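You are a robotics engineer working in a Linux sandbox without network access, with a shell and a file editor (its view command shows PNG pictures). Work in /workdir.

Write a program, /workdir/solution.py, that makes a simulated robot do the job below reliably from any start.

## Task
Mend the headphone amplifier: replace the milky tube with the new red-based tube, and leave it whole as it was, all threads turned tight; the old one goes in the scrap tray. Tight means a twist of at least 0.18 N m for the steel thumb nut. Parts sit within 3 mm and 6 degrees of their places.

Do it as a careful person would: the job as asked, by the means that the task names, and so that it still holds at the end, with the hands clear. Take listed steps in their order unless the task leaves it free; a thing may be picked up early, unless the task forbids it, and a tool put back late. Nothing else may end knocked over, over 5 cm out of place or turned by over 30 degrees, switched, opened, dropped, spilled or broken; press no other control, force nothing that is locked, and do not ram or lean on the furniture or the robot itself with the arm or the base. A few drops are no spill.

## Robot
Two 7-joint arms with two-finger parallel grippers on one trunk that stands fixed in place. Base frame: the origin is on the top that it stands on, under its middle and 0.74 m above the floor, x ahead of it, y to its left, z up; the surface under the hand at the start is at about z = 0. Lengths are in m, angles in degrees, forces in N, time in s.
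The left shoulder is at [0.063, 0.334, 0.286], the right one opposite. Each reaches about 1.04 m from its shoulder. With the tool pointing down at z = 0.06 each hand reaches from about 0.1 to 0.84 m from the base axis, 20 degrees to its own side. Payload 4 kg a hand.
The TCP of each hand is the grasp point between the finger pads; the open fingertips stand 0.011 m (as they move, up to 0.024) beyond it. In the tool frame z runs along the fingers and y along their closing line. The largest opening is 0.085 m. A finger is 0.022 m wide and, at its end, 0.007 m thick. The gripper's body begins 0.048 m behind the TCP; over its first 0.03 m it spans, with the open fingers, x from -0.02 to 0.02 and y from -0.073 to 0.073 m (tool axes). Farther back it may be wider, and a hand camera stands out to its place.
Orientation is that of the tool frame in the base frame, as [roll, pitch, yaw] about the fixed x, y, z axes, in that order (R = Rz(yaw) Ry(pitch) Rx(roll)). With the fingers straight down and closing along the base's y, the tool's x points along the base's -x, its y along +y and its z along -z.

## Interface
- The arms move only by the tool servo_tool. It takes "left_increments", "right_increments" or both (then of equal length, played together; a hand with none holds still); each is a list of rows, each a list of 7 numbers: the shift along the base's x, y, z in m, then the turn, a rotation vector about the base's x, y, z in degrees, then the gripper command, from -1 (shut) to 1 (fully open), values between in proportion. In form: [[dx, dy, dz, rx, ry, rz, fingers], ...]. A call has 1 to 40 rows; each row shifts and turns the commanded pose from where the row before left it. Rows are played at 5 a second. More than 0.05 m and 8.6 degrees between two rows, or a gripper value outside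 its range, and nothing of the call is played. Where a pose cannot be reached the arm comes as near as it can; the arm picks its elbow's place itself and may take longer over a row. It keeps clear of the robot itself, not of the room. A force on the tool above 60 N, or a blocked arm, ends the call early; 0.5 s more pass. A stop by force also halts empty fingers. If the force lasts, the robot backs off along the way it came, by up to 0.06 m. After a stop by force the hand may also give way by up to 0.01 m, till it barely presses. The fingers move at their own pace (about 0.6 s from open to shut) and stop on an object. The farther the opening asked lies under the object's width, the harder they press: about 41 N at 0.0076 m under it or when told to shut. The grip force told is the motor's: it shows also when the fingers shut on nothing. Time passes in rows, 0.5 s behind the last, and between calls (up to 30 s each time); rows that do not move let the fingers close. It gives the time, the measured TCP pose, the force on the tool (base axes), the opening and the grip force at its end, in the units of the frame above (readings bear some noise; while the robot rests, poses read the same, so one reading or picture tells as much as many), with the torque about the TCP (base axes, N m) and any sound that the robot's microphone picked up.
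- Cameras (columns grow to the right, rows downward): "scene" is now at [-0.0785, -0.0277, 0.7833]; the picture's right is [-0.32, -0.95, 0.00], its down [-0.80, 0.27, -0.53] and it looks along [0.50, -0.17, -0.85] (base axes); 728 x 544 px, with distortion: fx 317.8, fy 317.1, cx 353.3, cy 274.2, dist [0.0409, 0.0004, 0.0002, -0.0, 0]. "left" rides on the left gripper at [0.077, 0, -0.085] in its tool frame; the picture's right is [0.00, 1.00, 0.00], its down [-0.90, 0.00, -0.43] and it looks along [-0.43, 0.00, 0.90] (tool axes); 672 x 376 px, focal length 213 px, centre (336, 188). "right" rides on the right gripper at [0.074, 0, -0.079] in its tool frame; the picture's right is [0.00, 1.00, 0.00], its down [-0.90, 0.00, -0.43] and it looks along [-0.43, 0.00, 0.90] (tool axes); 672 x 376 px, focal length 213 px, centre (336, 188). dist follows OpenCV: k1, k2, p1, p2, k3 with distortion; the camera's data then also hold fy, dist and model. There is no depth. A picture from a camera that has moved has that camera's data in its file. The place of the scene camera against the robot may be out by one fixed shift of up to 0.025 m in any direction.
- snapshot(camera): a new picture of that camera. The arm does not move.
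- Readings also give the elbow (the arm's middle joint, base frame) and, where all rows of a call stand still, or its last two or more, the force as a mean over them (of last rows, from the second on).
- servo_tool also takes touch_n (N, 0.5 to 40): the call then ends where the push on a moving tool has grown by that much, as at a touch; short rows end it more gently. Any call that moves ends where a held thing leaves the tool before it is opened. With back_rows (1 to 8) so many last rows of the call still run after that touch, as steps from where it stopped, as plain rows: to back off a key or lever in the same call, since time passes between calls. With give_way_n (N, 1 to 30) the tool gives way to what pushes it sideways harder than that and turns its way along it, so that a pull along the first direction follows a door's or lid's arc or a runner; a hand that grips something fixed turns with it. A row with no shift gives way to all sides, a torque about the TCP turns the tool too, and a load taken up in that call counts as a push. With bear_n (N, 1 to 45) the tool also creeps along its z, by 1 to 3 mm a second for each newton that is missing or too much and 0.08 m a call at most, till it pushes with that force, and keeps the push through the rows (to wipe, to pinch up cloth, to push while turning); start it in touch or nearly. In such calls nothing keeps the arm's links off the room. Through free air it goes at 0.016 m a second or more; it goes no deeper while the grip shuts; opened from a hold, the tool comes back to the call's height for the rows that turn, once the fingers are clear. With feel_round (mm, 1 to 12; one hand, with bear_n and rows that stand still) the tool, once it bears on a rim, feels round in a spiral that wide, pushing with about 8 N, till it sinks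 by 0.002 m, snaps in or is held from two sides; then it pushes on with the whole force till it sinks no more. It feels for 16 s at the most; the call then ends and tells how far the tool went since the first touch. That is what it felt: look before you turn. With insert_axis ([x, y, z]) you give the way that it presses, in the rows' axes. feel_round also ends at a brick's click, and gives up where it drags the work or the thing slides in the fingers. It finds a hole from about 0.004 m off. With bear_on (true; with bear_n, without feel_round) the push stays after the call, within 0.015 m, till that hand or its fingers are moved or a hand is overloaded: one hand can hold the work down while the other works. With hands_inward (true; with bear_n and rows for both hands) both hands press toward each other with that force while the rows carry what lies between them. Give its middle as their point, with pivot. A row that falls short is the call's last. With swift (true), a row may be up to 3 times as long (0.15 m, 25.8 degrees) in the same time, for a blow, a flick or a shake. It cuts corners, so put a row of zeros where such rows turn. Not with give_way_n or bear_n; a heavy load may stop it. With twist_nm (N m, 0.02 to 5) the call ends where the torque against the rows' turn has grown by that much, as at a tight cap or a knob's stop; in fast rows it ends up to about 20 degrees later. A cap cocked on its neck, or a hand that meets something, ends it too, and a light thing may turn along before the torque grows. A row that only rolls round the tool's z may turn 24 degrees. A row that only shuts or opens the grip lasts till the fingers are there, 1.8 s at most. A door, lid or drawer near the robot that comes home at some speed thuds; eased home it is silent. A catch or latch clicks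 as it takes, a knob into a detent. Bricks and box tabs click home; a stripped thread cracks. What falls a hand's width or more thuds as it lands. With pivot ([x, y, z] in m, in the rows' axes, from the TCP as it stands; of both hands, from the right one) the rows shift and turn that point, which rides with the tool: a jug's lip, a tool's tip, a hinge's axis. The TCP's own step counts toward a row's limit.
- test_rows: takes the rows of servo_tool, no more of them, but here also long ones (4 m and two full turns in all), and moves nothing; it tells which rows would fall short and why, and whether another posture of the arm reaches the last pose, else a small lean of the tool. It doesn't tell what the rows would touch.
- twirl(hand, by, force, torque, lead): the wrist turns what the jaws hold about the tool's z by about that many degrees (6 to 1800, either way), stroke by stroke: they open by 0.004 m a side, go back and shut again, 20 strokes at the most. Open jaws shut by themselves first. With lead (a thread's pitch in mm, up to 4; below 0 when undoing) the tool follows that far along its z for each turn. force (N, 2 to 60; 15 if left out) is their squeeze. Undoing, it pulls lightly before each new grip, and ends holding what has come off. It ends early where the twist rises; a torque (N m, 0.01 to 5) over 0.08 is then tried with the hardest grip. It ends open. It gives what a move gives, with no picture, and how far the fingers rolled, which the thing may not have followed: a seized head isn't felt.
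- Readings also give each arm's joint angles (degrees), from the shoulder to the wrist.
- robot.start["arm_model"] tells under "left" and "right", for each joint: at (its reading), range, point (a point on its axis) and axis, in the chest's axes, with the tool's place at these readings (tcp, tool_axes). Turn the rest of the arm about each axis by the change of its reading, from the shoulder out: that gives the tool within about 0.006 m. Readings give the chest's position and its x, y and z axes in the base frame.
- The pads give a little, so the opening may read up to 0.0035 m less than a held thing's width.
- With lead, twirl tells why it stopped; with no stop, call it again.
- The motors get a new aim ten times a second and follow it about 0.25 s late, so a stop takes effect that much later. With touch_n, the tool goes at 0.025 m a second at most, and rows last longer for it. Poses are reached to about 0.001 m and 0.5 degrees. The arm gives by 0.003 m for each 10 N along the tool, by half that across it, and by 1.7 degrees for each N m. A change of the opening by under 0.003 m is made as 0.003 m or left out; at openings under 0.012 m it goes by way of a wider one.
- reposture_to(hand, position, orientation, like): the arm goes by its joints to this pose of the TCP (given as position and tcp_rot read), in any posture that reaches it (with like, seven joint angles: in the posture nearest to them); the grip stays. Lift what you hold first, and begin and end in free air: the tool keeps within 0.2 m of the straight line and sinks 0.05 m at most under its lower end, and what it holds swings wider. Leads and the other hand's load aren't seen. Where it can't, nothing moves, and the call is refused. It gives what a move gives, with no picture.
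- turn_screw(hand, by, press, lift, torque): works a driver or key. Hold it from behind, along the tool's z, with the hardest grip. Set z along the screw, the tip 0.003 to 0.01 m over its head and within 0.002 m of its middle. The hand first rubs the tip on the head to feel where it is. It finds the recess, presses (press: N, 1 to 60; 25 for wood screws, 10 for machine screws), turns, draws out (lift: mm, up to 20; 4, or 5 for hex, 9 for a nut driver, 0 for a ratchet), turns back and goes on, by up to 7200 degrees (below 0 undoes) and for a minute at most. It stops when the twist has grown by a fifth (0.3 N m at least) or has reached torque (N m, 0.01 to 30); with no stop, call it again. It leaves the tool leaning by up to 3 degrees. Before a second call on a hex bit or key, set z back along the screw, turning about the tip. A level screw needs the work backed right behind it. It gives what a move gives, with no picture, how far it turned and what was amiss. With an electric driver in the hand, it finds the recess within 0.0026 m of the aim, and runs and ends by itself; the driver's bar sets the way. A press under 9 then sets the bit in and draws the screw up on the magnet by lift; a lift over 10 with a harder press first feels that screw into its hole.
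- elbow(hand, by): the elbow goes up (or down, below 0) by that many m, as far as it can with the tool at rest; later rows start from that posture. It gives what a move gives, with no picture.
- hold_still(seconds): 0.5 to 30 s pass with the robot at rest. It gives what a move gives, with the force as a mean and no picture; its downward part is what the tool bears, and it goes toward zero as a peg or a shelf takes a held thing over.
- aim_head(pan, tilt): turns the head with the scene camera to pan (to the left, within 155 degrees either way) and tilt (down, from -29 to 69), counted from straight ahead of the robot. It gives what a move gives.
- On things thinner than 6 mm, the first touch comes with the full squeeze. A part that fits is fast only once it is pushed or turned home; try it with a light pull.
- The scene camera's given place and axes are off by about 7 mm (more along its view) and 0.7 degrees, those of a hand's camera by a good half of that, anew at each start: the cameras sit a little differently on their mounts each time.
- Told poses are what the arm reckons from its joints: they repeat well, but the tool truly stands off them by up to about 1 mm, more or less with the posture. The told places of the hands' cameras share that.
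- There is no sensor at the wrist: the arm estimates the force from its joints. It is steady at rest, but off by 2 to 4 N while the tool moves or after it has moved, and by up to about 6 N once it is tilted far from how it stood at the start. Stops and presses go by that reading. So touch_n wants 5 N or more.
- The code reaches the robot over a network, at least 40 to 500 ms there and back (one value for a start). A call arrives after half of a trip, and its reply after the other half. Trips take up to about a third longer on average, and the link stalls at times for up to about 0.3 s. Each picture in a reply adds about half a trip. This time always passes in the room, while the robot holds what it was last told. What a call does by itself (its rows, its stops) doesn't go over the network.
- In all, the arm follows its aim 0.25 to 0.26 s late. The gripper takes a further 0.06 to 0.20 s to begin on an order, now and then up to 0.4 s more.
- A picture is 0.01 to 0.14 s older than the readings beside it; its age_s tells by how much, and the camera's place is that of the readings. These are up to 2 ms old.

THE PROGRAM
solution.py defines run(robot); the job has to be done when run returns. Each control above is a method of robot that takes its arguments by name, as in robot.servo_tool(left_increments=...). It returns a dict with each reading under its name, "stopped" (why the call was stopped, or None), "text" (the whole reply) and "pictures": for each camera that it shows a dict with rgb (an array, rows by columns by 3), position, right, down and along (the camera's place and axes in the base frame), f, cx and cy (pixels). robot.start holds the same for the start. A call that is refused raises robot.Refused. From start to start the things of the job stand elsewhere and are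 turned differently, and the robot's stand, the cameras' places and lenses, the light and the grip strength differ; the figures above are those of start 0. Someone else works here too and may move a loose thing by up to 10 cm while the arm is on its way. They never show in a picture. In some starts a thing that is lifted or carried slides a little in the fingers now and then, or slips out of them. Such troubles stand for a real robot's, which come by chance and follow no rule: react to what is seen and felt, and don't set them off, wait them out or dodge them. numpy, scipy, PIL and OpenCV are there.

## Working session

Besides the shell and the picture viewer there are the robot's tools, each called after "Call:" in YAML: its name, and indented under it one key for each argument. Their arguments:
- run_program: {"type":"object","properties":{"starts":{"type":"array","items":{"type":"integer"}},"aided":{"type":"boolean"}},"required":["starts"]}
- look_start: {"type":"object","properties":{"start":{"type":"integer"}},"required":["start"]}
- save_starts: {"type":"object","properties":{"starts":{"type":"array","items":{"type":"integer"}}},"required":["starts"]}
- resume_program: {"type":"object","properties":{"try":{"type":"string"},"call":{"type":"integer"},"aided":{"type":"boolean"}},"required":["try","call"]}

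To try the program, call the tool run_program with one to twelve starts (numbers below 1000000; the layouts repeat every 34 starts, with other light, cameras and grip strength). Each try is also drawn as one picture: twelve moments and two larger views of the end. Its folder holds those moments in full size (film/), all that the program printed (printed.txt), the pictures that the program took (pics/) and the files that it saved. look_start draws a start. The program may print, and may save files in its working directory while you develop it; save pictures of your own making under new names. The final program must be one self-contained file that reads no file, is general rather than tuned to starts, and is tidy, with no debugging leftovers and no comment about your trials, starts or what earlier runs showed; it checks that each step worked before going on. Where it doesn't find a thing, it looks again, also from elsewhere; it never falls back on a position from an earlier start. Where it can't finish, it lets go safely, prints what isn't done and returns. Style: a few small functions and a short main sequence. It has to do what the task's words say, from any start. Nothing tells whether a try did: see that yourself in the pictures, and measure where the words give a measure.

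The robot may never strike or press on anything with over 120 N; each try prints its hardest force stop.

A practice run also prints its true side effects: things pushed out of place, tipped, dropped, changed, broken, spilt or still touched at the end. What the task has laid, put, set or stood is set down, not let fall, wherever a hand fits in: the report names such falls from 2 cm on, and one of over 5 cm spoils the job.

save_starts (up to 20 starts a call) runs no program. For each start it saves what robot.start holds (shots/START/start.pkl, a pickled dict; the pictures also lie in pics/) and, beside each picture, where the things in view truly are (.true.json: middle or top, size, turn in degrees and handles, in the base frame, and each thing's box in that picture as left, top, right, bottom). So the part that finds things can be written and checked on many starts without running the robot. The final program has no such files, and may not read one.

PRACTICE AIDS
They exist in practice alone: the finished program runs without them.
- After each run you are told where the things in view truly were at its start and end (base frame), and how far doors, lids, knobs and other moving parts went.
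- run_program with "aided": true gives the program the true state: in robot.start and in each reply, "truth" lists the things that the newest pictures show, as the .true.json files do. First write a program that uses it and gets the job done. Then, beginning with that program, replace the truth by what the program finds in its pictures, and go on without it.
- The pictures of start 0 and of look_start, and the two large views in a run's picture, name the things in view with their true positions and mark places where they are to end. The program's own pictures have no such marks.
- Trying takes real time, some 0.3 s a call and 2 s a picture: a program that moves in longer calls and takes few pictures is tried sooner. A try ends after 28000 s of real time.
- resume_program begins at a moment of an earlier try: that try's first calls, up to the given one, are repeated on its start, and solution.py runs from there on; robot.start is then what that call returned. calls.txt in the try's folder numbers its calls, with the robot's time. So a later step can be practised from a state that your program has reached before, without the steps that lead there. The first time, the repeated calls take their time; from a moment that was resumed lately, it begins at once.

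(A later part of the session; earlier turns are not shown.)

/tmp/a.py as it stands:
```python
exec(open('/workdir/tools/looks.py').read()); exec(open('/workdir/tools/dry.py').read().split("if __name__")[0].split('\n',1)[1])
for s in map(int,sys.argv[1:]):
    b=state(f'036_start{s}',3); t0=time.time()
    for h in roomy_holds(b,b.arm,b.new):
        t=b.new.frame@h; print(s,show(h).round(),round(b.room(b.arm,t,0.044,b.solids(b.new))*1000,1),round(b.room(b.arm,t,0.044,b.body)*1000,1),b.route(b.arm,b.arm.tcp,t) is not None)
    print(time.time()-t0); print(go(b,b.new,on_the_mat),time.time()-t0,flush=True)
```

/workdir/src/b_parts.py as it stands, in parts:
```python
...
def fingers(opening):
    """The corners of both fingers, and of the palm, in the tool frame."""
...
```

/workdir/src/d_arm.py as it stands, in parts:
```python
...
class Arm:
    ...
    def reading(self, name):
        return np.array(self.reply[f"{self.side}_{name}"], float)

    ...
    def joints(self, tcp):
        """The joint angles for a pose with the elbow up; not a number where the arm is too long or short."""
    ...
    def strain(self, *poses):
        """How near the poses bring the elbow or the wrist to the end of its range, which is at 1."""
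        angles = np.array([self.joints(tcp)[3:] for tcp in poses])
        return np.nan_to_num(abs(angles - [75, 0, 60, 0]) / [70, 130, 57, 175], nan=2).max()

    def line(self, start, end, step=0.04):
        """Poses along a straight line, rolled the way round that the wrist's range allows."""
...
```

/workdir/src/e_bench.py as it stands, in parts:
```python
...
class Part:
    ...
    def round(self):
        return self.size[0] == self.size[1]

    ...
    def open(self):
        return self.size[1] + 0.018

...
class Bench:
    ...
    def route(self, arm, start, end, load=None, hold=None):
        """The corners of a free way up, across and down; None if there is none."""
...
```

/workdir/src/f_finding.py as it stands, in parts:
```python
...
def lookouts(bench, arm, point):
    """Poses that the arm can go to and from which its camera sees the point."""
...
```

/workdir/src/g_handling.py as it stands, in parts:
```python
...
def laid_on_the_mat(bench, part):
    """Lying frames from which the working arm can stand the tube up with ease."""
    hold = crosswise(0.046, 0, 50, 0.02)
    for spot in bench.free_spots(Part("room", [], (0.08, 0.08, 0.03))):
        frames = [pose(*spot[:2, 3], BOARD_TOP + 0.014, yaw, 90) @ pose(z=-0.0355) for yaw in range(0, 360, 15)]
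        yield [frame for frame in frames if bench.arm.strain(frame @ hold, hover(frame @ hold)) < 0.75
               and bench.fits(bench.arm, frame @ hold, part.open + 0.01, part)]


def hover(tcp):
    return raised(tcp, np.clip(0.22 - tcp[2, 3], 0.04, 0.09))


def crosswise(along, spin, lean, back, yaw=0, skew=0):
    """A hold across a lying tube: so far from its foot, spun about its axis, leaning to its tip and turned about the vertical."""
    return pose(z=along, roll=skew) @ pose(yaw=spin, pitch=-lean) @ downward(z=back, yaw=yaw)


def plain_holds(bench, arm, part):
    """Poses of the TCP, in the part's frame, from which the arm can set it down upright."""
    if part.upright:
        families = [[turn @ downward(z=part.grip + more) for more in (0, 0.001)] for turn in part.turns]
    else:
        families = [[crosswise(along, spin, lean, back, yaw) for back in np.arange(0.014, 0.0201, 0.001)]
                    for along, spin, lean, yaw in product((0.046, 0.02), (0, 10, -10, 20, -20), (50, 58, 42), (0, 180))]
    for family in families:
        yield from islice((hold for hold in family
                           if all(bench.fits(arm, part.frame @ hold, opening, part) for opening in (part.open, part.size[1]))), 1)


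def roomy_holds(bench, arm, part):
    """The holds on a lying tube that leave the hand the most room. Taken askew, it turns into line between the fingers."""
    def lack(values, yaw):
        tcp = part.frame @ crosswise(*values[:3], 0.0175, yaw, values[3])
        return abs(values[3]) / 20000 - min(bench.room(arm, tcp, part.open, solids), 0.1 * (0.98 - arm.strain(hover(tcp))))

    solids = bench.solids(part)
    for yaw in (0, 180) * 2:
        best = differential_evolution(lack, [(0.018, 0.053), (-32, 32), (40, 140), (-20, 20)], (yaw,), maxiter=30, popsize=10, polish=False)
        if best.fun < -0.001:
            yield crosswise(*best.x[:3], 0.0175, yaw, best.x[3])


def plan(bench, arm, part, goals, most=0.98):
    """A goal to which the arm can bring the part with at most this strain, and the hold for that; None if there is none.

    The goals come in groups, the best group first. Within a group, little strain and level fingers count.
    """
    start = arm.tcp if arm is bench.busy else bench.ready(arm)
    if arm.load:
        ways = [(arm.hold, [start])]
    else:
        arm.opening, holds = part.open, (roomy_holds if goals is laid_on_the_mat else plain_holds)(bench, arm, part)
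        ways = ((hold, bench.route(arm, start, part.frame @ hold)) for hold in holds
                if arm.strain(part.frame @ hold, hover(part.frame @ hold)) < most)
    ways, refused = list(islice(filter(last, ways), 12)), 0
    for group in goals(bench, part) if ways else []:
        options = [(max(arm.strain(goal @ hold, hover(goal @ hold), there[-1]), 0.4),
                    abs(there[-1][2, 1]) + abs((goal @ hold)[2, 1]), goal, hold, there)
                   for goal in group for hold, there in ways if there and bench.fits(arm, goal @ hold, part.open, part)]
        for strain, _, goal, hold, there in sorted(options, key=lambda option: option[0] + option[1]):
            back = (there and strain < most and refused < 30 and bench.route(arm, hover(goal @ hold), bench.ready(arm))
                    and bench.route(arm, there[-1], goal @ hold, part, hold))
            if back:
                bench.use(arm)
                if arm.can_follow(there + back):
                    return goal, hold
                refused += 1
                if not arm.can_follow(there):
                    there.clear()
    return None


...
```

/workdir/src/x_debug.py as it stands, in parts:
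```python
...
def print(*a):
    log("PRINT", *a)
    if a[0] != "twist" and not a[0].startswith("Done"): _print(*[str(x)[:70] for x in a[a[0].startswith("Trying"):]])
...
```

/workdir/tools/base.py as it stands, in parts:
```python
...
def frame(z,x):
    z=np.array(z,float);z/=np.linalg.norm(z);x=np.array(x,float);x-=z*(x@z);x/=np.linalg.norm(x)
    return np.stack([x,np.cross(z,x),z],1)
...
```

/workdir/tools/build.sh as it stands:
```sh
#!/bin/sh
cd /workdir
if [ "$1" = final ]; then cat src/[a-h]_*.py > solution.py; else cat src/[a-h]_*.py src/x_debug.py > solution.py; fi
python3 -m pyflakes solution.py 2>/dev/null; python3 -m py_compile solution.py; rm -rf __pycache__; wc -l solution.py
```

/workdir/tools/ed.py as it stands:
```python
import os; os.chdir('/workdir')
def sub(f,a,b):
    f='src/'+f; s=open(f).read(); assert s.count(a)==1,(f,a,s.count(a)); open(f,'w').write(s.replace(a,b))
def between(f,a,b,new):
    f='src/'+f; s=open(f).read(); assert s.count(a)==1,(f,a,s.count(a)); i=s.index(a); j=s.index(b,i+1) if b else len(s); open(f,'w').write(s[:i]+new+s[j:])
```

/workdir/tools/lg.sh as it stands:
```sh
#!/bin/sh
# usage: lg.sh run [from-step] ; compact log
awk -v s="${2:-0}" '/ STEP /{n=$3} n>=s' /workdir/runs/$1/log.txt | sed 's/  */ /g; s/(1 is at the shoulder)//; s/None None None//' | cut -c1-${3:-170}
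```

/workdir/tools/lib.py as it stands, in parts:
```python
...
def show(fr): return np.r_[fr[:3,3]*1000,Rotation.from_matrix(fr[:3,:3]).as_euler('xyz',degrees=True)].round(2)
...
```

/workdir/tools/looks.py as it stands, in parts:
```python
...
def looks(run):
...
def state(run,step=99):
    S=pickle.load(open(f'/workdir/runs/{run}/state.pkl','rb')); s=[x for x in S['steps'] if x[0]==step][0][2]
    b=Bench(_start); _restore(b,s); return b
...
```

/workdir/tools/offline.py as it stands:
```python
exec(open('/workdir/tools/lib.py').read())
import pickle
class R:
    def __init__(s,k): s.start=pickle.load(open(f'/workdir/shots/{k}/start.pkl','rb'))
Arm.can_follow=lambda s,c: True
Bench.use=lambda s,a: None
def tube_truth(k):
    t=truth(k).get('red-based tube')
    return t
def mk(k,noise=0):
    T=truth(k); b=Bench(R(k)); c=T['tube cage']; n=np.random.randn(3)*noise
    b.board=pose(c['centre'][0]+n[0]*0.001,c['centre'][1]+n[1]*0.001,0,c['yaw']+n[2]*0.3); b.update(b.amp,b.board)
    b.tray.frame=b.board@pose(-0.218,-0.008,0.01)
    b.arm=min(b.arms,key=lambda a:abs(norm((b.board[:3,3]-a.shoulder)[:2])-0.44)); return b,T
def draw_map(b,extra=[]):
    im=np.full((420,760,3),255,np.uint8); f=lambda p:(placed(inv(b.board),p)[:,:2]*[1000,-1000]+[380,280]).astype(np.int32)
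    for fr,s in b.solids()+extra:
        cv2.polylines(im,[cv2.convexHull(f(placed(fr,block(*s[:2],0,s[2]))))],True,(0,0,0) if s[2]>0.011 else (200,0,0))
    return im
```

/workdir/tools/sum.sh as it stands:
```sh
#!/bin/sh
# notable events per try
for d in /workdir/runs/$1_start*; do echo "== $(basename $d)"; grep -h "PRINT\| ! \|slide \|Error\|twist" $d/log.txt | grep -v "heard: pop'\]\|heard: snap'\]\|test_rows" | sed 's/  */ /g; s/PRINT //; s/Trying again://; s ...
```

Call:
run_program:
  starts: [6,9,24,27]
  aided: true

```text
start 6: the program ran to its end; ended at 169 s after 60 calls; force stops 0; side effects: none; picture: runs/038_start6/film.png
truly, at the start (base frame, m): tube shield middle [0.183, -0.1, 0.097], turned -90.0 degrees; tube cage middle [0.183, -0.1, 0.105], turned -90.0 degrees; red-based tube middle [0.153, -0.272, 0.024], turned -12.0 degrees; steel thumb nut middle [0.183, -0.028, 0.158], turned -90.0 degrees; steel thumb nut middle [0.183, -0.172, 0.158], turned -90.0 degrees; scrap top [0.175, 0.118, 0.014], turned -90.0 degrees; amp leaflet middle [0.52, -0.5, 0.133], turned -89.0 degrees; blue tape carton middle [0.565, 0.16, 0.009], turned -93.0 degrees; headphone amplifier middle [0.215, -0.1, 0.085], turned -90.0 degrees
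truly, at the end (base frame, m): tube shield middle [0.183, -0.1, 0.097], turned -90.0 degrees; tube cage middle [0.183, -0.1, 0.105], turned -90.0 degrees; output tube middle [0.183, -0.058, 0.096], turned -90.0 degrees; output tube middle [0.183, -0.142, 0.096], turned -90.0 degrees; red-based tube middle [0.357, -0.033, 0.046], turned 20.0 degrees; steel thumb nut middle [0.183, -0.028, 0.158], turned -90.0 degrees; steel thumb nut middle [0.183, -0.172, 0.158], turned -90.0 degrees; scrap top [0.175, 0.118, 0.014], turned -90.0 degrees; yellow band t-shirt middle [0.273, -0.665, 0.035], its own corners (two of the hem, then the upper outer ends) [[0.193, -0.659, 0.002], [0.272, -0.639, 0.001], [0.291, -0.763, 0.001], [0.213, -0.592, 0.003]], the middle of its top edge [0.366, -0.717, 0.002], 18% lying open; blue patch plug middle [0.02, 0.607, 0.006], turned 0.0 degrees; small brown tray middle [0.098, -0.768, 0.009], turned -90.0 degrees; orange patch lead middle [0.07, 0.563, 0.003]; blue patch plug middle [-0.02, 0.607, 0.006], turned 0.0 degrees; blue patch lead middle [0.0, 0.507, 0.003]; orange patch plug middle [0.05, 0.463, 0.006], turned 0.0 degrees; orange cloth middle [0.31, 0.534, 0.018], its own corners [[0.297, 0.542, 0.001], [0.24, 0.448, 0.002], [0.333, 0.529, 0.003], [0.354, 0.663, -0.001]], 29% lying open
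Not done: practice stop
end 4 cpu 46

start 9: the program ran to its end; ended at 201 s after 62 calls; force stops 0; side effects: none; picture: runs/038_start9/film.png
truly, at the start (base frame, m): tube shield middle [0.183, -0.1, 0.097], turned -90.0 degrees; tube cage middle [0.183, -0.1, 0.105], turned -90.0 degrees; red-based tube middle [0.122, -0.243, 0.021], turned 140.0 degrees; steel thumb nut middle [0.183, -0.028, 0.158], turned -90.0 degrees; steel thumb nut middle [0.183, -0.172, 0.158], turned -90.0 degrees; scrap top [0.175, 0.118, 0.014], turned -90.0 degrees; headphone amplifier middle [0.215, -0.1, 0.085], turned -90.0 degrees; blue tape carton middle [0.565, 0.16, 0.009], turned -93.0 degrees; amp leaflet middle [0.534, -0.557, 0.133], turned -93.0 degrees; black project board middle [0.26, -0.1, 0.011], turned -90.0 degrees
truly, at the end (base frame, m): tube shield middle [0.183, -0.1, 0.097], turned -90.0 degrees; tube cage middle [0.183, -0.1, 0.105], turned -90.0 degrees; output tube middle [0.183, -0.058, 0.096], turned -90.0 degrees; output tube middle [0.183, -0.142, 0.096], turned -90.0 degrees; red-based tube middle [0.358, 0.114, 0.046], turned 49.0 degrees; steel thumb nut middle [0.183, -0.028, 0.158], turned -90.0 degrees; steel thumb nut middle [0.183, -0.172, 0.158], turned -90.0 degrees; scrap top [0.175, 0.118, 0.014], turned -90.0 degrees; yellow band t-shirt middle [0.273, -0.665, 0.035], its own corners (two of the hem, then the upper outer ends) [[0.193, -0.659, 0.002], [0.272, -0.639, 0.001], [0.291, -0.763, 0.001], [0.213, -0.592, 0.003]], the middle of its top edge [0.366, -0.717, 0.002], 18% lying open; blue patch plug middle [0.02, 0.607, 0.006], turned 0.0 degrees; small brown tray middle [0.098, -0.768, 0.009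], turned -90.0 degrees; orange patch lead middle [0.07, 0.563, 0.003]; blue patch plug middle [-0.02, 0.607, 0.006], turned 0.0 degrees; purple patch lead middle [0.14, 0.508, 0.003]; orange patch plug middle [0.09, 0.463, 0.006], turned 0.0 degrees; blue patch lead middle [0.0, 0.507, 0.003]
there is no way to move the new tube
Not done: practice stop
end 4 cpu 68

start 24: the program ran to its end; ended at 169 s after 63 calls; force stops 0; side effects: none; picture: runs/038_start24/film.png
truly, at the start (base frame, m): tube shield middle [0.183, -0.1, 0.097], turned -90.0 degrees; tube cage middle [0.183, -0.1, 0.105], turned -90.0 degrees; red-based tube middle [0.141, -0.248, 0.024], turned -157.0 degrees; steel thumb nut middle [0.183, -0.028, 0.158], turned -90.0 degrees; steel thumb nut middle [0.183, -0.172, 0.158], turned -90.0 degrees; scrap top [0.175, 0.118, 0.014], turned -90.0 degrees; amp leaflet middle [0.509, -0.506, 0.133], turned -90.0 degrees; headphone amplifier middle [0.215, -0.1, 0.085], turned -90.0 degrees; black project board middle [0.26, -0.1, 0.011], turned -90.0 degrees; blue tape carton middle [0.565, 0.16, 0.009], turned -93.0 degrees
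truly, at the end (base frame, m): tube shield middle [0.183, -0.1, 0.097], turned -90.0 degrees; tube cage middle [0.183, -0.1, 0.105], turned -90.0 degrees; output tube middle [0.183, -0.058, 0.096], turned -90.0 degrees; output tube middle [0.183, -0.142, 0.096], turned -90.0 degrees; red-based tube middle [0.341, 0.008, 0.046], turned 40.0 degrees; steel thumb nut middle [0.183, -0.028, 0.158], turned -90.0 degrees; steel thumb nut middle [0.183, -0.172, 0.158], turned -90.0 degrees; scrap top [0.175, 0.118, 0.014], turned -90.0 degrees; yellow band t-shirt middle [0.273, -0.665, 0.035], its own corners (two of the hem, then the upper outer ends) [[0.193, -0.659, 0.002], [0.272, -0.639, 0.001], [0.291, -0.763, 0.001], [0.213, -0.592, 0.003]], the middle of its top edge [0.366, -0.717, 0.002], 18% lying open; purple patch plug middle [0.16, 0.607, 0.006], turned 0.0 degrees; blue patch plug middle [0.02, 0.607, 0.006], turned 0.0 degrees; small brown tray middle [0.098, -0.768, 0.009], turned -90.0 degrees; orange patch lead middle [0.07, 0.563, 0.003]; blue patch plug middle [-0.02, 0.607, 0.006], turned 0.0 degrees; blue patch lead middle [0.0, 0.507, 0.003]; orange patch plug middle [0.05, 0.463, 0.006], turned 0.0 degrees
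Not done: practice stop
end 4 cpu 44

start 27: the program ran to its end; ended at 183 s after 73 calls; force stops 0; side effects: none; picture: runs/038_start27/film.png
truly, at the start (base frame, m): tube shield middle [0.183, -0.1, 0.097], turned -90.0 degrees; tube cage middle [0.183, -0.1, 0.105], turned -90.0 degrees; red-based tube middle [0.092, -0.202, 0.014], turned -178.0 degrees; steel thumb nut middle [0.183, -0.028, 0.158], turned -90.0 degrees; steel thumb nut middle [0.183, -0.172, 0.158], turned -90.0 degrees; scrap top [0.175, 0.118, 0.014], turned -90.0 degrees; amp leaflet middle [0.519, -0.486, 0.133], turned -89.0 degrees; blue tape carton middle [0.565, 0.16, 0.009], turned -93.0 degrees; headphone amplifier middle [0.215, -0.1, 0.085], turned -90.0 degrees; black project board middle [0.26, -0.1, 0.011], turned -90.0 degrees
truly, at the end (base frame, m): tube shield middle [0.183, -0.1, 0.097], turned -90.0 degrees; tube cage middle [0.183, -0.1, 0.105], turned -90.0 degrees; output tube middle [0.183, -0.058, 0.096], turned -90.0 degrees; red-based tube middle [0.361, 0.114, 0.046], turned 104.0 degrees; steel thumb nut middle [0.183, -0.028, 0.158], turned -90.0 degrees; steel thumb nut middle [0.183, -0.172, 0.158], turned -90.0 degrees; scrap top [0.175, 0.118, 0.014], turned -90.0 degrees; yellow band t-shirt middle [0.273, -0.665, 0.035], its own corners (two of the hem, then the upper outer ends) [[0.193, -0.659, 0.002], [0.272, -0.639, 0.001], [0.291, -0.763, 0.001], [0.213, -0.592, 0.003]], the middle of its top edge [0.366, -0.717, 0.002], 18% lying open; purple patch plug middle [0.16, 0.607, 0.006], turned 0.0 degrees; small brown tray middle [0.098, -0.768, 0.009], turned -90.0 degrees; blue patch plug middle [0.02, 0.607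, 0.006], turned 0.0 degrees; orange patch lead middle [0.07, 0.563, 0.003]; blue patch plug middle [-0.02, 0.607, 0.006], turned 0.0 degrees; blue patch lead middle [0.0, 0.507, 0.003]; orange patch plug middle [0.05, 0.463, 0.006], turned 0.0 degrees; orange cloth middle [0.31, 0.534, 0.018], its own corners [[0.297, 0.542, 0.001], [0.24, 0.448, 0.002], [0.333, 0.529, 0.003], [0.354, 0.663, -0.001]], 29% lying open
the new tube slipped out of the fingers
Not done: practice stop
end 4 cpu 46
```

```bash
cd /workdir; for s in 6 9 24 27; do tools/lg.sh 038_start$s 3 150 | grep -v "None\| tube 0\.[0-9]\|push"; echo; done
```

```text
[54] STEP 3 transfer new tube
[54] plan left new tube laid_on_the_mat 0.97 -215.7 142.2 24.0 / -30 90 0 hold -17.3 2.5 26.9 / -85 -85 -103 cpu 15.6
[86] took 0.0293 38.3 q [74. 56. -4. 68. -5. 58. 17.] F [ 0.9 -0.1 1. ]
[104] let go new tube -216.2 142.7 24.0 / -29 90 1 F [ 0.5 1.6 -0.2] w 0.0288
[111] plan left new tube on_the_mat 0.85 -65.0 175.0 10.0 / 0 0 -60 hold -13.0 0.0 30.9 / 180 -50 0 cpu 14.6
[136] took 0.0293 40.0 q [53. 58. 8. 82. 5. 80. 15.] F [-0.9 -0.7 -0.5]
[152] let go new tube -65.2 174.7 9.8 / 0 -0 -60 F [1.3 1.5 1.6] w 0.0288
[155] plan left cage on_the_mat 0 -185.0 160.0 10.0 / 0 0 0 hold 0.0 0.0 86.0 / 180 0 0 
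[155] PRINT Not done: practice stop

[59] STEP 3 transfer new tube
[59] PRINT Trying again: there is no way to move the new tube
[59] plan left new tube laid_on_the_mat 0.97 -159.9 134.9 24.0 / -135 90 0 hold -16.5 0.7 27.5 / 41 64 41 cpu 12.9
[121] took 0.0287 35.4 q [ 89. 53. 16. 76. -22. 55. -77.] F [-0.5 -0.3 1.4]
[140] let go new tube -159.9 134.2 25.1 / -40 90 95 F [0.4 0.4 0.5] w 0.0287
[151] plan left new tube on_the_mat 0.85 -215.0 175.0 10.0 / 0 0 -90 hold -16.7 -2.9 56.6 / 180 58 -170 cpu 1.8
[167] took 0.0261 31.5 q [ 16. 52. -10. 94. -15. 63. 133.] F [-1.1 1.6 0.9]
[182] let go new tube -214.9 175.1 10.2 / -0 0 -90 F [0.3 1.3 1.5] w 0.0261
[186] plan left cage on_the_mat 0 115.0 160.0 10.0 / 0 0 -0 hold 0.0 0.0 86.0 / 180 0 0 
[186] PRINT Not done: practice stop

[53] STEP 3 transfer new tube
[53] ! test_rows ['left hand would fall short: row 4, 5, 6 (row 4: the arm would meet the other arm; short by 0.026 m and 44.0 degrees; another postur
[53] ! test_rows ['left hand would fall short: row 4, 5 (row 4: the arm would meet the other arm; short by 0.026 m and 44.0 degrees; another posture o
[53] ! test_rows ['left hand would fall short: row 4, 5, 6 (row 4: the arm would meet the other arm; short by 0.026 m and 44.0 degrees; another postur
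[53] ! test_rows ['left hand would fall short: row 4, 5 (row 4: the arm would meet the other arm; short by 0.026 m and 44.0 degrees; another posture o
[53] plan left new tube laid_on_the_mat 0.97 -199.9 124.5 24.0 / -90 90 0 hold -16.5 -3.3 33.0 / 11 73 23 cpu 16.6
[86] took 0.0284 36.3 q [ 75. 50. -25. 93. 56. 40. 130.] F [ 0.7 -2.1 2.1]
[105] let go new tube -199.1 124.3 23.8 / 166 90 -104 F [0.6 1.4 3.8] w 0.0284
[114] plan left new tube on_the_mat 0.85 -110.0 160.0 10.0 / 0 0 -60 hold -12.0 0.0 59.4 / 180 -42 0 cpu 11.8
[137] took 0.0256 28.8 q [ 38. 66. 29. 75. -35. 97. 1.] F [ 1.4 -0.2 2.2]
[154] let go new tube -109.7 160.4 11.7 / 0 -0 -60 F [ 0.3 -0.7 1.3] w 0.0256
[156] plan left cage on_the_mat 0 -185.0 160.0 10.0 / 0 0 -0 hold 0.0 0.0 86.0 / 180 0 0 
[156] PRINT Not done: practice stop

[52] STEP 3 transfer new tube
[52] plan left new tube laid_on_the_mat 0.97 -190.5 125.8 24.0 / -105 90 0 hold -16.8 -3.7 15.2 / 61 -67 130 cpu 15.2
[78] took 0.0315 40.2 q [101. 44. 9. 103. 17. 26. -39.] F [-0.6 0.4 0.1]
[80] slide servo_tool new tube [ 6. 5. -25.] tilt 92 z 0.039
[80] ! servo_tool ['stopped in row 7 (left hand): the held thing left the tool; the commanded pose is now the measured one'] [0.0862, -0.1825, 0.0567]
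[80] PRINT Trying again: the new tube slipped out of the fingers
[86] plan left new tube laid_on_the_mat 0.97 -165.6 151.1 24.0 / -165 90 0 hold -16.4 -1.8 12.3 / -42 63 -39 cpu 11.2
[112] took 0.0319 40.8 q [ 86. 43. -13. 110. 62. 25. 82.] F [0.4 0.1 0.3]
[130] let go new tube -165.3 151.2 24.0 / 45 90 -150 F [0.2 0.6 0.5] w 0.0319
[137] plan left new tube on_the_mat 0.85 -215.0 175.0 10.0 / 0 0 -30 hold -16.7 -2.9 56.6 / 180 58 -170 cpu 2.0
[150] took 0.026 40.4 q [ -8. 45. -22. 121. -36. 32. 122.] F [-0.2 0.7 0.8]
[167] let go new tube -215.3 175.2 11.1 / -0 0 -30 F [ 1.2 -0.2 1.9] w 0.026
[170] plan left cage on_the_mat 0 115.0 160.0 10.0 / 0 0 -0 hold 0.0 0.0 86.0 / 180 0 0 
[170] PRINT Not done: practice stop
```

```bash
cd /workdir; python3 - <<'E'
exec(open('tools/ed.py').read())
between('g_handling.py','def roomy_holds(','def plan(','''def roomy_holds(bench, arm, part):
    """Holds on a lying tube that leave the hand room, as square and as near its middle as can be.

    Taken askew, it turns into line between the fingers.
    """
    def room(hold):
        return min(bench.room(arm, part.frame @ hold, part.open, solids), 0.1 * (0.98 - arm.strain(hover(part.frame @ hold))), 0.004)

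    def cost(values, yaw):
        return abs(values[0] - 0.04) / 10 + abs(values[3]) / 8000 - 2 * room(crosswise(*values, yaw))

    solids = bench.solids(part)
    for yaw in (0, 180) * 2:
        best = differential_evolution(cost, [(0.02, 0.053), (-32, 32), (40, 140), (-20, 20)], (yaw,), maxiter=30, popsize=10, polish=False)
        if room(hold := crosswise(*best.x, yaw)) > 0.001:
            yield hold


''')
sub('g_handling.py','def crosswise(along, spin, lean, back, yaw=0, skew=0):','def crosswise(along, spin, lean, skew, yaw, back=0.0175):')
sub('g_handling.py','crosswise(along, spin, lean, back, yaw) for','crosswise(along, spin, lean, 0, yaw, back) for')
sub('g_handling.py','crosswise(0.046, 0, 50, 0.02)','crosswise(0.046, 0, 50, 0, 0, 0.02)')
E
sed -i 's/; print(go(b,b.new,on_the_mat),time.time()-t0,flush=True)//' /tmp/a.py
(python3 /tmp/a.py 9 27 9 22 > /tmp/c1.txt & python3 /tmp/a.py 24 6 30 32 > /tmp/c2.txt; wait); cat /tmp/c1.txt /tmp/c2.txt; tools/build.sh
```

```text
9 [-16.  -7.  38.  32. -83. 173.] 4.1 4.1 True
9 [-16.   1.  27.  35.  65.  34.] 3.4 3.4 True
9 [-16.  -7.  39.  30. -83. 175.] 4.0 4.1 True
9 [-16.   1.  28.  35.  65.  35.] 3.4 3.4 True
16.68170952796936
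27 [-16.  -4.  34.  42. -60. 147.] 3.5 3.5 True
27 [-17.  -4.  37.  -5.  89.   9.] 3.7 3.7 True
27 [-16.  -4.  33.  42. -60. 147.] 3.5 3.5 True
27 [-17.  -4.  37.   2.  89.  15.] 3.7 3.7 True
15.663339853286743
9 [-16.  -7.  38.  33. -83. 171.] 4.0 4.0 True
9 [-16.   1.  29.  36.  64.  35.] 3.4 3.4 True
9 [-16.  -7.  38.  35. -82. 170.] 4.0 4.1 True
9 [-16.   1.  29.  35.  64.  35.] 3.4 3.4 True
13.493865966796875
22 [-14.   0.  30.   0. -55. 179.] 4.6 4.6 True
22 [-15.  -0.  32.   0.  62.   1.] 5.4 5.4 True
22 [-16.   1.  32.  -0. -64. 177.] 4.5 4.5 True
22 [-16.  -1.  32.   0.  64.   2.] 5.0 5.0 True
7.251461505889893
24 [ -17.    3.   43. -111.  -76.  -80.] 3.9 4.2 True
24 [-17.  -3.  35.   0.  73.  10.] 4.5 5.1 True
24 [ -17.    3.   43. -112.  -76.  -79.] 3.9 4.1 True
24 [-17.  -3.  35.  -0.  74.  10.] 4.3 4.3 True
12.671678066253662
6 [-17.   3.  38.  -0. -84. 169.] 4.0 4.1 True
6 [-16.  -4.  19. -22.  73. -11.] 2.3 2.7 True
6 [-17.   3.  37.  -0. -81. 171.] 4.2 5.8 True
6 [-17.   4.  48. 116.  69. 101.] 1.3 1.5 True
9.613982439041138
30 [-16.   2.  33.  -1. -68. 175.] 4.0 4.0 True
30 [-16.   1.  32.  -0.  63.  -3.] 4.5 4.5 True
30 [-16.   1.  33.   1. -67. 174.] 4.0 4.0 True
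30 [-15.  -0.  31.  -0.  60.   2.] 4.6 4.6 True
7.749156475067139
32 [ -16.   -0.   19.  -37.  -63. -139.] 4.0 11.7 True
32 [-17.  -0.  34.  -0.  72.   0.] 7.3 17.3 True
32 [ -16.   -0.   15.  -32.  -66. -144.] 4.0 10.1 True
32 [-17.   1.  34.   1.  71.  -2.] 5.7 15.7 True
6.639734268188477
1313 solution.py
```

Call:
run_program:
  starts: [8,12,13,16,19,20,21,23]
  aided: true

```text
start 8: the program ran to its end; ended at 971 s after 554 calls; force stops 0; side effects: none; picture: runs/039_start8/film.png
truly, at the start (base frame, m): tube shield middle [0.366, -0.129, 0.097], turned 135.0 degrees; tube cage middle [0.366, -0.129, 0.105], turned 135.0 degrees; output tube middle [0.395, -0.159, 0.096], turned 135.0 degrees; output tube middle [0.336, -0.1, 0.096], turned 135.0 degrees; red-based tube middle [0.3, 0.051, 0.018], turned -2.0 degrees; steel thumb nut middle [0.417, -0.18, 0.158], turned 135.0 degrees; steel thumb nut middle [0.315, -0.078, 0.158], turned 135.0 degrees; scrap top [0.525, -0.278, 0.014], turned 135.0 degrees; headphone amplifier middle [0.343, -0.152, 0.085], turned 135.0 degrees; scrap tray middle [0.525, -0.278, 0.023], turned 135.0 degrees; black project board middle [0.311, -0.184, 0.011], turned 135.0 degrees; blue tape carton middle [0.279, -0.583, 0.009], turned 132.0 degrees
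truly, at the end (base frame, m): tube cage middle [0.366, -0.13, 0.105], turned 135.0 degrees; red-based tube middle [0.366, -0.13, 0.096], turned -135.0 degrees; steel thumb nut middle [0.416, -0.181, 0.158], turned -77.0 degrees; steel thumb nut middle [0.315, -0.079, 0.158], turned 140.0 degrees; milky tube middle [0.53, -0.272, 0.028], turned -159.0 degrees; scrap top [0.526, -0.278, 0.014], turned 135.0 degrees; blue tape carton middle [0.279, -0.583, 0.009], turned 132.0 degrees; red tape carton middle [0.389, -0.7, 0.009], turned 139.0 degrees
the right thumb nut slipped out of the fingers
the retainer bar slipped out of the fingers
the fingers missed the left thumb nut
end 18 cpu 60

start 12: the program ran to its end; ended at 1114 s after 544 calls; force stops 0; side effects: none; picture: runs/039_start12/film.png
truly, at the start (base frame, m): tube shield middle [0.183, -0.1, 0.097], turned -90.0 degrees; tube cage middle [0.183, -0.1, 0.105], turned -90.0 degrees; red-based tube middle [0.191, -0.301, 0.024], turned -2.0 degrees; steel thumb nut middle [0.183, -0.028, 0.158], turned -90.0 degrees; steel thumb nut middle [0.183, -0.172, 0.158], turned -90.0 degrees; scrap top [0.175, 0.118, 0.014], turned -90.0 degrees; amp leaflet middle [0.53, -0.487, 0.133], turned -91.0 degrees; blue tape carton middle [0.565, 0.16, 0.009], turned -93.0 degrees; headphone amplifier middle [0.215, -0.1, 0.085], turned -90.0 degrees; yellow band t-shirt middle [0.273, -0.665, 0.035], its own corners (two of the hem, then the upper outer ends) [[0.193, -0.659, 0.002], [0.272, -0.639, 0.001], [0.291, -0.763, 0.001], [0.213, -0.592, 0.003]], the middle of its top edge [0.366, -0.717, 0.002], 18% lying open
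truly, at the end (base frame, m): tube shield middle [0.181, -0.1, 0.097], turned -91.0 degrees; tube cage middle [0.182, -0.1, 0.105], turned -90.0 degrees; steel thumb nut middle [0.183, -0.028, 0.158], turned 143.0 degrees; steel thumb nut middle [0.182, -0.172, 0.158], turned 80.0 degrees; milky tube middle [0.158, 0.112, 0.028], turned -28.0 degrees; scrap top [0.175, 0.118, 0.014], turned -90.0 degrees; yellow band t-shirt middle [0.273, -0.665, 0.035], its own corners (two of the hem, then the upper outer ends) [[0.193, -0.659, 0.002], [0.272, -0.639, 0.001], [0.291, -0.763, 0.001], [0.213, -0.592, 0.003]], the middle of its top edge [0.366, -0.717, 0.002], 18% lying open; small brown tray middle [0.098, -0.768, 0.009], turned -90.0 degrees; blue patch plug middle [0.02, 0.607, 0.006], turned 0.0 degrees; orange patch lead middle [0.07, 0.563, 0.003]; blue patch plug middle [-0.02, 0.607, 0.006], turned 0.0 degrees; blue patch lead middle [0.0, 0.507, 0.003]; orange patch plug middle [0.05, 0.463, 0.006], turned 0.0 degrees; orange cloth middle [0.31, 0.534, 0.018], its own corners [[0.297, 0.542, 0.001], [0.24, 0.448, 0.002], [0.333, 0.529, 0.003], [0.354, 0.663, -0.001]], 29% lying open; white patch lead middle [-0.07, 0.562, 0.003]; white patch plug middle [-0.05, 0.463, 0.006], turned 0.0 degrees
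end 18 cpu 53

start 13: the program ran to its end; ended at 954 s after 538 calls; force stops 0; side effects: none; picture: runs/039_start13/film.png
truly, at the start (base frame, m): tube shield middle [0.366, -0.129, 0.097], turned 135.0 degrees; tube cage middle [0.366, -0.129, 0.105], turned 135.0 degrees; output tube middle [0.395, -0.159, 0.096], turned 135.0 degrees; output tube middle [0.336, -0.1, 0.096], turned 135.0 degrees; red-based tube middle [0.28, 0.097, 0.014], turned -97.0 degrees; steel thumb nut middle [0.417, -0.18, 0.158], turned 135.0 degrees; steel thumb nut middle [0.315, -0.078, 0.158], turned 135.0 degrees; scrap top [0.525, -0.278, 0.014], turned 135.0 degrees; headphone amplifier middle [0.343, -0.152, 0.085], turned 135.0 degrees; black project board middle [0.311, -0.184, 0.011], turned 135.0 degrees
truly, at the end (base frame, m): tube cage middle [0.365, -0.128, 0.105], turned 136.0 degrees; red-based tube middle [0.365, -0.129, 0.096], turned 23.0 degrees; steel thumb nut middle [0.416, -0.179, 0.158], turned 99.0 degrees; steel thumb nut middle [0.313, -0.078, 0.158], turned -101.0 degrees; milky tube middle [0.529, -0.274, 0.028], turned -159.0 degrees; scrap top [0.525, -0.278, 0.014], turned 135.0 degrees; blue tape carton middle [0.279, -0.583, 0.009], turned 132.0 degrees; red tape carton middle [0.389, -0.7, 0.009], turned 139.0 degrees
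end 18 cpu 33

start 16: the program ran to its end; ended at 992 s after 545 calls; force stops 0; side effects: none; picture: runs/039_start16/film.png
truly, at the start (base frame, m): tube shield middle [0.183, -0.1, 0.097], turned -90.0 degrees; tube cage middle [0.183, -0.1, 0.105], turned -90.0 degrees; red-based tube middle [0.169, -0.298, 0.024], turned 6.0 degrees; steel thumb nut middle [0.183, -0.028, 0.158], turned -90.0 degrees; steel thumb nut middle [0.183, -0.172, 0.158], turned -90.0 degrees; scrap top [0.175, 0.118, 0.014], turned -90.0 degrees; headphone amplifier middle [0.215, -0.1, 0.085], turned -90.0 degrees; black project board middle [0.26, -0.1, 0.011], turned -90.0 degrees; amp leaflet middle [0.525, -0.576, 0.133], turned -92.0 degrees; blue tape carton middle [0.565, 0.16, 0.009], turned -93.0 degrees
truly, at the end (base frame, m): tube shield middle [0.183, -0.1, 0.097], turned -90.0 degrees; tube cage middle [0.183, -0.1, 0.105], turned -90.0 degrees; steel thumb nut middle [0.182, -0.027, 0.158], turned -64.0 degrees; steel thumb nut middle [0.182, -0.171, 0.158], turned -98.0 degrees; milky tube middle [0.188, 0.102, 0.028], turned 32.0 degrees; scrap top [0.175, 0.118, 0.014], turned -90.0 degrees; yellow band t-shirt middle [0.273, -0.665, 0.035], its own corners (two of the hem, then the upper outer ends) [[0.193, -0.659, 0.002], [0.272, -0.639, 0.001], [0.291, -0.763, 0.001], [0.213, -0.592, 0.003]], the middle of its top edge [0.366, -0.717, 0.002], 18% lying open; small brown tray middle [0.098, -0.768, 0.009], turned -90.0 degrees; blue patch plug middle [0.02, 0.607, 0.006], turned 0.0 degrees; orange patch lead middle [0.07, 0.563, 0.003]; blue patch plug middle [-0.02, 0.607, 0.006], turned 0.0 degrees; blue patch lead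 middle [0.0, 0.507, 0.003]; orange patch plug middle [0.05, 0.463, 0.006], turned 0.0 degrees; orange cloth middle [0.31, 0.534, 0.018], its own corners [[0.297, 0.542, 0.001], [0.24, 0.448, 0.002], [0.333, 0.529, 0.003], [0.354, 0.663, -0.001]], 29% lying open; white patch lead middle [-0.07, 0.562, 0.003]; white patch plug middle [-0.05, 0.463, 0.006], turned 0.0 degrees
end 18 cpu 64

start 19: the program ran to its end; ended at 1007 s after 586 calls; force stops 0; side effects: none; picture: runs/039_start19/film.png
truly, at the start (base frame, m): tube shield middle [0.366, -0.129, 0.097], turned 135.0 degrees; tube cage middle [0.366, -0.129, 0.105], turned 135.0 degrees; output tube middle [0.395, -0.159, 0.096], turned 135.0 degrees; output tube middle [0.336, -0.1, 0.096], turned 135.0 degrees; red-based tube middle [0.303, 0.068, 0.014], turned 12.0 degrees; steel thumb nut middle [0.417, -0.18, 0.158], turned 135.0 degrees; steel thumb nut middle [0.315, -0.078, 0.158], turned 135.0 degrees; scrap top [0.525, -0.278, 0.014], turned 135.0 degrees; headphone amplifier middle [0.343, -0.152, 0.085], turned 135.0 degrees; blue tape carton middle [0.279, -0.583, 0.009], turned 132.0 degrees; scrap tray middle [0.525, -0.278, 0.023], turned 135.0 degrees; red tape carton middle [0.389, -0.7, 0.009], turned 139.0 degrees; black project board middle [0.311, -0.184, 0.011], turned 135.0 degrees
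truly, at the end (base frame, m): tube cage middle [0.365, -0.13, 0.105], turned 135.0 degrees; red-based tube middle [0.365, -0.13, 0.096], turned 35.0 degrees; steel thumb nut middle [0.416, -0.181, 0.158], turned 119.0 degrees; steel thumb nut middle [0.314, -0.079, 0.158], turned -57.0 degrees; milky tube middle [0.529, -0.269, 0.028], turned 179.0 degrees; scrap top [0.525, -0.278, 0.014], turned 135.0 degrees; blue tape carton middle [0.279, -0.583, 0.009], turned 132.0 degrees; red tape carton middle [0.389, -0.7, 0.009], turned 139.0 degrees
end 18 cpu 35

start 20: the program ran to its end; ended at 1031 s after 545 calls; force stops 0; side effects: none; picture: runs/039_start20/film.png
truly, at the start (base frame, m): tube shield middle [0.366, -0.129, 0.097], turned 135.0 degrees; tube cage middle [0.366, -0.129, 0.105], turned 135.0 degrees; output tube middle [0.395, -0.159, 0.096], turned 135.0 degrees; output tube middle [0.336, -0.1, 0.096], turned 135.0 degrees; red-based tube middle [0.24, 0.038, 0.024], turned 144.0 degrees; steel thumb nut middle [0.417, -0.18, 0.158], turned 135.0 degrees; steel thumb nut middle [0.315, -0.078, 0.158], turned 135.0 degrees; scrap top [0.525, -0.278, 0.014], turned 135.0 degrees; headphone amplifier middle [0.343, -0.152, 0.085], turned 135.0 degrees; scrap tray middle [0.525, -0.278, 0.023], turned 135.0 degrees; black project board middle [0.311, -0.184, 0.011], turned 135.0 degrees; blue tape carton middle [0.279, -0.583, 0.009], turned 132.0 degrees; red tape carton middle [0.389, -0.7, 0.009], turned 139.0 degrees
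truly, at the end (base frame, m): tube cage middle [0.366, -0.127, 0.105], turned 135.0 degrees; output tube middle [0.396, -0.158, 0.096], turned 135.0 degrees; red-based tube middle [0.366, -0.128, 0.096], turned -52.0 degrees; steel thumb nut middle [0.417, -0.179, 0.158], turned 141.0 degrees; steel thumb nut middle [0.315, -0.077, 0.158], turned -71.0 degrees; milky tube middle [0.533, -0.271, 0.028], turned -162.0 degrees; scrap top [0.525, -0.277, 0.014], turned 135.0 degrees; blue tape carton middle [0.279, -0.583, 0.009], turned 132.0 degrees; red tape carton middle [0.389, -0.7, 0.009], turned 139.0 degrees
end 18 cpu 35

start 21: the program ran to its end; ended at 527 s after 203 calls; force stops 0; side effects: none; picture: runs/039_start21/film.png
truly, at the start (base frame, m): tube shield middle [0.233, 0.25, 0.097], turned -90.0 degrees; tube cage middle [0.233, 0.25, 0.105], turned -90.0 degrees; red-based tube middle [0.14, 0.017, 0.014], turned 91.0 degrees; steel thumb nut middle [0.233, 0.322, 0.158], turned -90.0 degrees; steel thumb nut middle [0.233, 0.178, 0.158], turned -90.0 degrees; amp leaflet middle [0.578, -0.111, 0.133], turned -86.0 degrees; blue tape carton middle [0.615, 0.51, 0.009], turned -93.0 degrees; red tape carton middle [0.62, 0.67, 0.009], turned -86.0 degrees; scrap tray middle [0.225, 0.468, 0.023], turned -90.0 degrees; headphone amplifier middle [0.265, 0.25, 0.085], turned -90.0 degrees; black project board middle [0.31, 0.25, 0.011], turned -90.0 degrees
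truly, at the end (base frame, m): tube shield middle [0.392, 0.149, 0.048], turned -60.0 degrees; retainer bar middle [0.312, 0.25, 0.118], turned -90.0 degrees; tube cage middle [0.288, 0.076, 0.056], turned -180.0 degrees; output tube middle [0.233, 0.292, 0.096], turned -90.0 degrees; output tube middle [0.233, 0.208, 0.096], turned -90.0 degrees; red-based tube middle [0.287, -0.014, 0.046], turned 147.0 degrees; steel thumb nut middle [0.348, -0.015, 0.018], turned 15.0 degrees; steel thumb nut middle [0.408, -0.015, 0.018], turned -74.0 degrees; milky tube middle [0.233, 0.25, 0.096], turned -90.0 degrees; scrap top [0.225, 0.468, 0.014], turned -90.0 degrees; orange patch plug middle [0.14, 0.813, 0.006], turned 0.0 degrees; orange patch plug middle [0.1, 0.813, 0.006], turned 0.0 degrees; white patch plug middle [0.0, 0.813, 0.006], turned 0.0 degrees; scrap tray middle [0.225, 0.468, 0.023], turned -90.0 degrees; blue patch lead middle [0.05, 0.857, 0.003]; purple patch lead middle [0.19, 0.858, 0.003]
Not done: the right arm fell short
end 9 cpu 22

start 23: the program ran to its end; ended at 980 s after 565 calls; force stops 0; side effects: none; picture: runs/039_start23/film.png
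truly, at the start (base frame, m): tube shield middle [0.183, -0.1, 0.097], turned -90.0 degrees; tube cage middle [0.183, -0.1, 0.105], turned -90.0 degrees; red-based tube middle [0.234, -0.263, 0.024], turned 13.0 degrees; steel thumb nut middle [0.183, -0.028, 0.158], turned -90.0 degrees; steel thumb nut middle [0.183, -0.172, 0.158], turned -90.0 degrees; scrap top [0.175, 0.118, 0.014], turned -90.0 degrees; headphone amplifier middle [0.215, -0.1, 0.085], turned -90.0 degrees; blue tape carton middle [0.565, 0.16, 0.009], turned -93.0 degrees; black project board middle [0.26, -0.1, 0.011], turned -90.0 degrees
truly, at the end (base frame, m): tube shield middle [0.182, -0.098, 0.097], turned -91.0 degrees; tube cage middle [0.182, -0.098, 0.105], turned -91.0 degrees; output tube middle [0.183, -0.056, 0.096], turned -91.0 degrees; output tube middle [0.182, -0.14, 0.096], turned -91.0 degrees; steel thumb nut middle [0.184, -0.026, 0.158], turned 172.0 degrees; steel thumb nut middle [0.181, -0.17, 0.158], turned 74.0 degrees; milky tube middle [0.169, 0.108, 0.028], turned -18.0 degrees; scrap top [0.175, 0.118, 0.014], turned -90.0 degrees; yellow band t-shirt middle [0.273, -0.665, 0.035], its own corners (two of the hem, then the upper outer ends) [[0.193, -0.659, 0.002], [0.272, -0.639, 0.001], [0.291, -0.763, 0.001], [0.213, -0.592, 0.003]], the middle of its top edge [0.366, -0.717, 0.002], 18% lying open; blue patch plug middle [0.02, 0.607, 0.006], turned 0.0 degrees; small brown tray middle [0.098, -0.768, 0.009], turned -90.0 degrees; orange patch lead middle [0.07, 0.563, 0.003]; blue patch plug middle [-0.02, 0.607, 0.006], turned 0.0 degrees; blue patch lead middle [0.0, 0.507, 0.003]; orange patch plug middle [0.05, 0.463, 0.006], turned 0.0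 degrees; orange cloth middle [0.31, 0.534, 0.018], its own corners [[0.297, 0.542, 0.001], [0.24, 0.448, 0.002], [0.333, 0.529, 0.003], [0.354, 0.663, -0.001]], 29% lying open
end 18 cpu 46
```

```bash
cd /workdir; tools/sum.sh 039
```

```text
== 039_start12
t-0.05,0.03 t-0.01,0.07 t-0.03,0.06 t0.17,0.30 t0.08,0.28 t-0.02,0.06 t-0.04,0.11 t0.10,0.30 t0.22,0.32 [1102] Done: the new tube is in, both thumb nuts are tight and the milky tube lies in the scrap tray.

== 039_start13
t-0.08,0.00 t-0.14,-0.06 t0.17,0.39 [773] slide servo_tool left thumb nut [-2. -2. 2.] tilt 0 z 0.156
t0.09,0.27 t-0.06,0.01 t-0.07,-0.01 t0.11,0.30 t0.09,0.24 [942] Done: the new tube is in, both thumb nuts are tight and the milky tube lies in the scrap tray.

== 039_start16
t-0.02,0.04 t0.03,0.11 t0.29,0.40 t0.28,0.39 t0.04,0.13 t0.04,0.10 t-0.05,-0.01 t0.14,0.28 t0.26,0.43 [981] Done: the new tube is in, both thumb nuts are tight and the milky tube lies in the scrap tray.

== 039_start19
[533] slide servo_tool new tube [-1. 0. -5.] tilt 0 z 0.231
t0.04,0.11 t-0.00,0.06 t0.27,0.42 t0.24,0.41 t0.01,0.06 t0.01,0.11 t0.26,0.37 t0.15,0.28 [998] Done: the new tube is in, both thumb nuts are tight and the milky tube lies in the scrap tray.

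== 039_start20
[248] slide elbow left thumb nut [-1. 3. 0.] tilt 0 z 0.203
t0.06,0.12 t0.02,0.07 t0.24,0.33 t0.24,0.40 t0.07,0.15 t0.06,0.13 t0.22,0.39 t0.22,0.33 [1021] Done: the new tube is in, both thumb nuts are tight and the milky tube lies in the scrap tray.

== 039_start21
[517] ! servo_tool ['right hand out of reach, approached as far as the arm can: row 7 (row 7: the arm would meet the other arm; sh
[517] Not done: the right arm fell short

== 039_start23
[410] slide servo_tool cage [-0. 0. -3.] tilt 0 z 0.146
t-0.24,-0.11 t-0.24,-0.12 t-0.21,-0.14 t-0.18,-0.09 t0.11,0.20 t0.06,0.32 t-0.23,-0.15 t-0.18,-0.06 t0.07,0.21 t0.01,0.20 [968] Done: the new tube is in, both thumb nuts are tight and the milky tube lies in the scrap tray.

== 039_start8
[103] slide servo_tool new tube [-1. -0. -3.] tilt 1 z 0.237
[369] slide servo_tool right thumb nut [ 21. -12. -184.] tilt 0 z 0.202
[369] ! servo_tool ['heard: thud', 'stopped in row 11 (right hand): the held thing left the tool'] [0.156, 0.0095, 0.2209] [-0.9, 
[369]  the right thumb nut slipped out of the fingers
[577] slide servo_tool retainer bar [ -7. -6. -81.] tilt 0 z 0.199
[577] ! servo_tool ['stopped in row 3 (right hand): the held thing left the tool'] [0.3096, -0.186, 0.2203] [0.7, 0.9, -0.3] 0.009
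[577]  the retainer bar slipped out of the fingers
[590] slide servo_tool retainer bar [ 0. -0. -4.] tilt 1 z 0.2
[619] slide servo_tool cage [-1. -0. -3.] tilt 0 z 0.241
[650]  the fingers missed the left thumb nut
t-0.01,0.06 t0.02,0.09 t0.21,0.31 t0.21,0.35 t-0.07,-0.01 t-0.04,0.03 [937] slide servo_tool right thumb nut [1. 3. 1.] tilt 0 z 0.157
[944] slide servo_tool right thumb nut [0. 0. 1.] tilt 0 z 0.157
t0.29,0.42 t0.18,0.27 [961] Done: the new tube is in, both thumb nuts are tight and the milky tube lies in the scrap tray.
```

```bash
cd /workdir; tail -4 runs/039_start21/log.txt | cut -c1-420; tail -12 runs/039_start21/calls.txt | cut -c1-100; python3 - <<'E'
exec(open('tools/looks.py').read())
b=state('039_start21',9); arm=b.arm; print(arm.reading('joint angles'), show(arm.tcp))
tcp=next(lookouts(b,arm,b.tray.frame[:3,3])); cs=b.route(arm,arm.tcp,tcp)
for a,c in zip([arm.tcp,*cs],cs):
    print('corner',show(c).round())
    for t in arm.line(a,c)[::2]: print('   ',show(t).round(),arm.joints(t).round(),round(b.room(arm,t,0.044,b.body)*1000))
E
tools/lg.sh 039_start8 5 140 | awk '/slipped/{c=9} c-->0' | grep -v push | head -34
```

```text
[512]      #25 standing shield sup 0.62 101.6 159.4 10.0 / 0 0 30 err [ 0.  -1.1  0. ] 
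[512] STEP 9 find scrap tray
[517]    ! servo_tool ['right hand out of reach, approached as far as the arm can: row 7 (row 7: the arm would meet the other arm; short by 0.003 m and 1.0 degrees)'] [0.197, 0.3193, 0.2201] [1.4, -1.5, 0.4] 0.0559
[517] PRINT Not done: the right arm fell short
192 496.9 s servo_tool
193 499.9 s servo_tool
194 501.8 s servo_tool
195 507.8 s servo_tool
196 509.4 s servo_tool
197 511.5 s servo_tool
198 512.0 s snapshot
199 513.0 s test_rows
200 514.3 s servo_tool
201 516.6 s servo_tool
202 519.4 s servo_tool
203 527.0 s reposture_to
[ 47.7  44.2 -14.5  67.1  10.1  69.7  58.8] [ 392.7  148.5  172.4 -179.9   -0.6  120.4]
corner [ 393.  148.  220. -180.   -1.  120.]
    [ 393.  148.  196. -180.   -1.  120.] [55. 42.  0. 65. -1. 73. 66.] 62
corner [195. 321. 220. 180.   0.  78.]
    [ 364.  173.  220. -180.   -0.  114.] [59. 42.  0. 61. -1. 77. 56.] 68
    [ 308.  222.  220. -180.   -0.  102.] [66. 45.  0. 56. -0. 80. 37.] 65
    [ 251.  272.  220. -180.   -0.   90.] [72. 49.  0. 47. -0. 84. 18.] 57
    [195. 321. 220. 180.   0.  78.] [78. 56.  0. 32.  0. 92. -0.] 5
corner [195. 321. 220. 180.   0.  78.]
    [195. 321. 220. 180.   0.  78.] [78. 56.  0. 32.  0. 92. -0.] 5
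[369] PRINT Trying again: the right thumb nut slipped out of the fingers
[369] #16 standing right thumb nut sup 0.78 223.8 43.9 10.0 / 0 0 -0 err [ 0. -0.3 -0.5] 
[369] STEP 6 transfer cage
[369] plan right cage on_the_mat 0.85 160.0 55.0 10.0 / 0 0 90 hold 0.0 0.0 86.0 / 180 0 180 
[377] #17 standing amplifier sup 0.79 -1.1 0.2 0.0 / 0 0 -0 err [ 0.6 -0.7 -0.5] yaw -0.3 
[378] #18 standing amplifier sup 0.82 -0.8 0.2 0.0 / 0 0 -0 err [ 0.4 -0.3 -0.5] yaw -0.5 
[384] took 0.0559 24.6 q [ 42. 20. 13. 116. -7. 44. -71.] F [ 0.6 1.9 -0.3]
[398] let go cage 159.4 54.5 9.8 / 0 0 90 F [-0.2 -0.3 0.6] w 0.0559
[577] PRINT Trying again: the retainer bar slipped out of the fingers
[577] #47 standing retainer bar sup 0.77 1.4 88.2 115.0 / 0 0 1 err [-0.8 0.6 1. ] yaw 0.6 cpu 2.3
[577] plan right retainer bar in_its_seat 0.85 -1.1 -0.4 138.0 / 0 0 -0 hold 0.0 0.0 25.0 / 180 0 0 
[581] #48 standing retainer bar sup 0.69 1.5 88.6 115.0 / 0 0 0 err [-1.3 0.4 1. ] yaw 0.1 
[582] #49 standing retainer bar sup 0.79 1.6 88.4 115.0 / 0 0 0 err [-1.1 0.6 1. ] yaw -0.1 
[587] took 0.0179 22.7 q [ 8. 14. -25. 130. 9. 39. 95.] F [ 0.8 -0.2 -1.1]
[587] #50 held retainer bar d -0.4 0.3 25.3 / 180 -0 0 err [0. 0.1 1. ] yaw -0.0 w 0.0179
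[590] slide servo_tool retainer bar [ 0. -0. -4.] tilt 1 z 0.2
[592] #51 held retainer bar d -0.7 -0.1 27.8 / 180 -0 0 err [-0.4 0.5 0.3] yaw -0.7 tilt 1 w 0.0179
```

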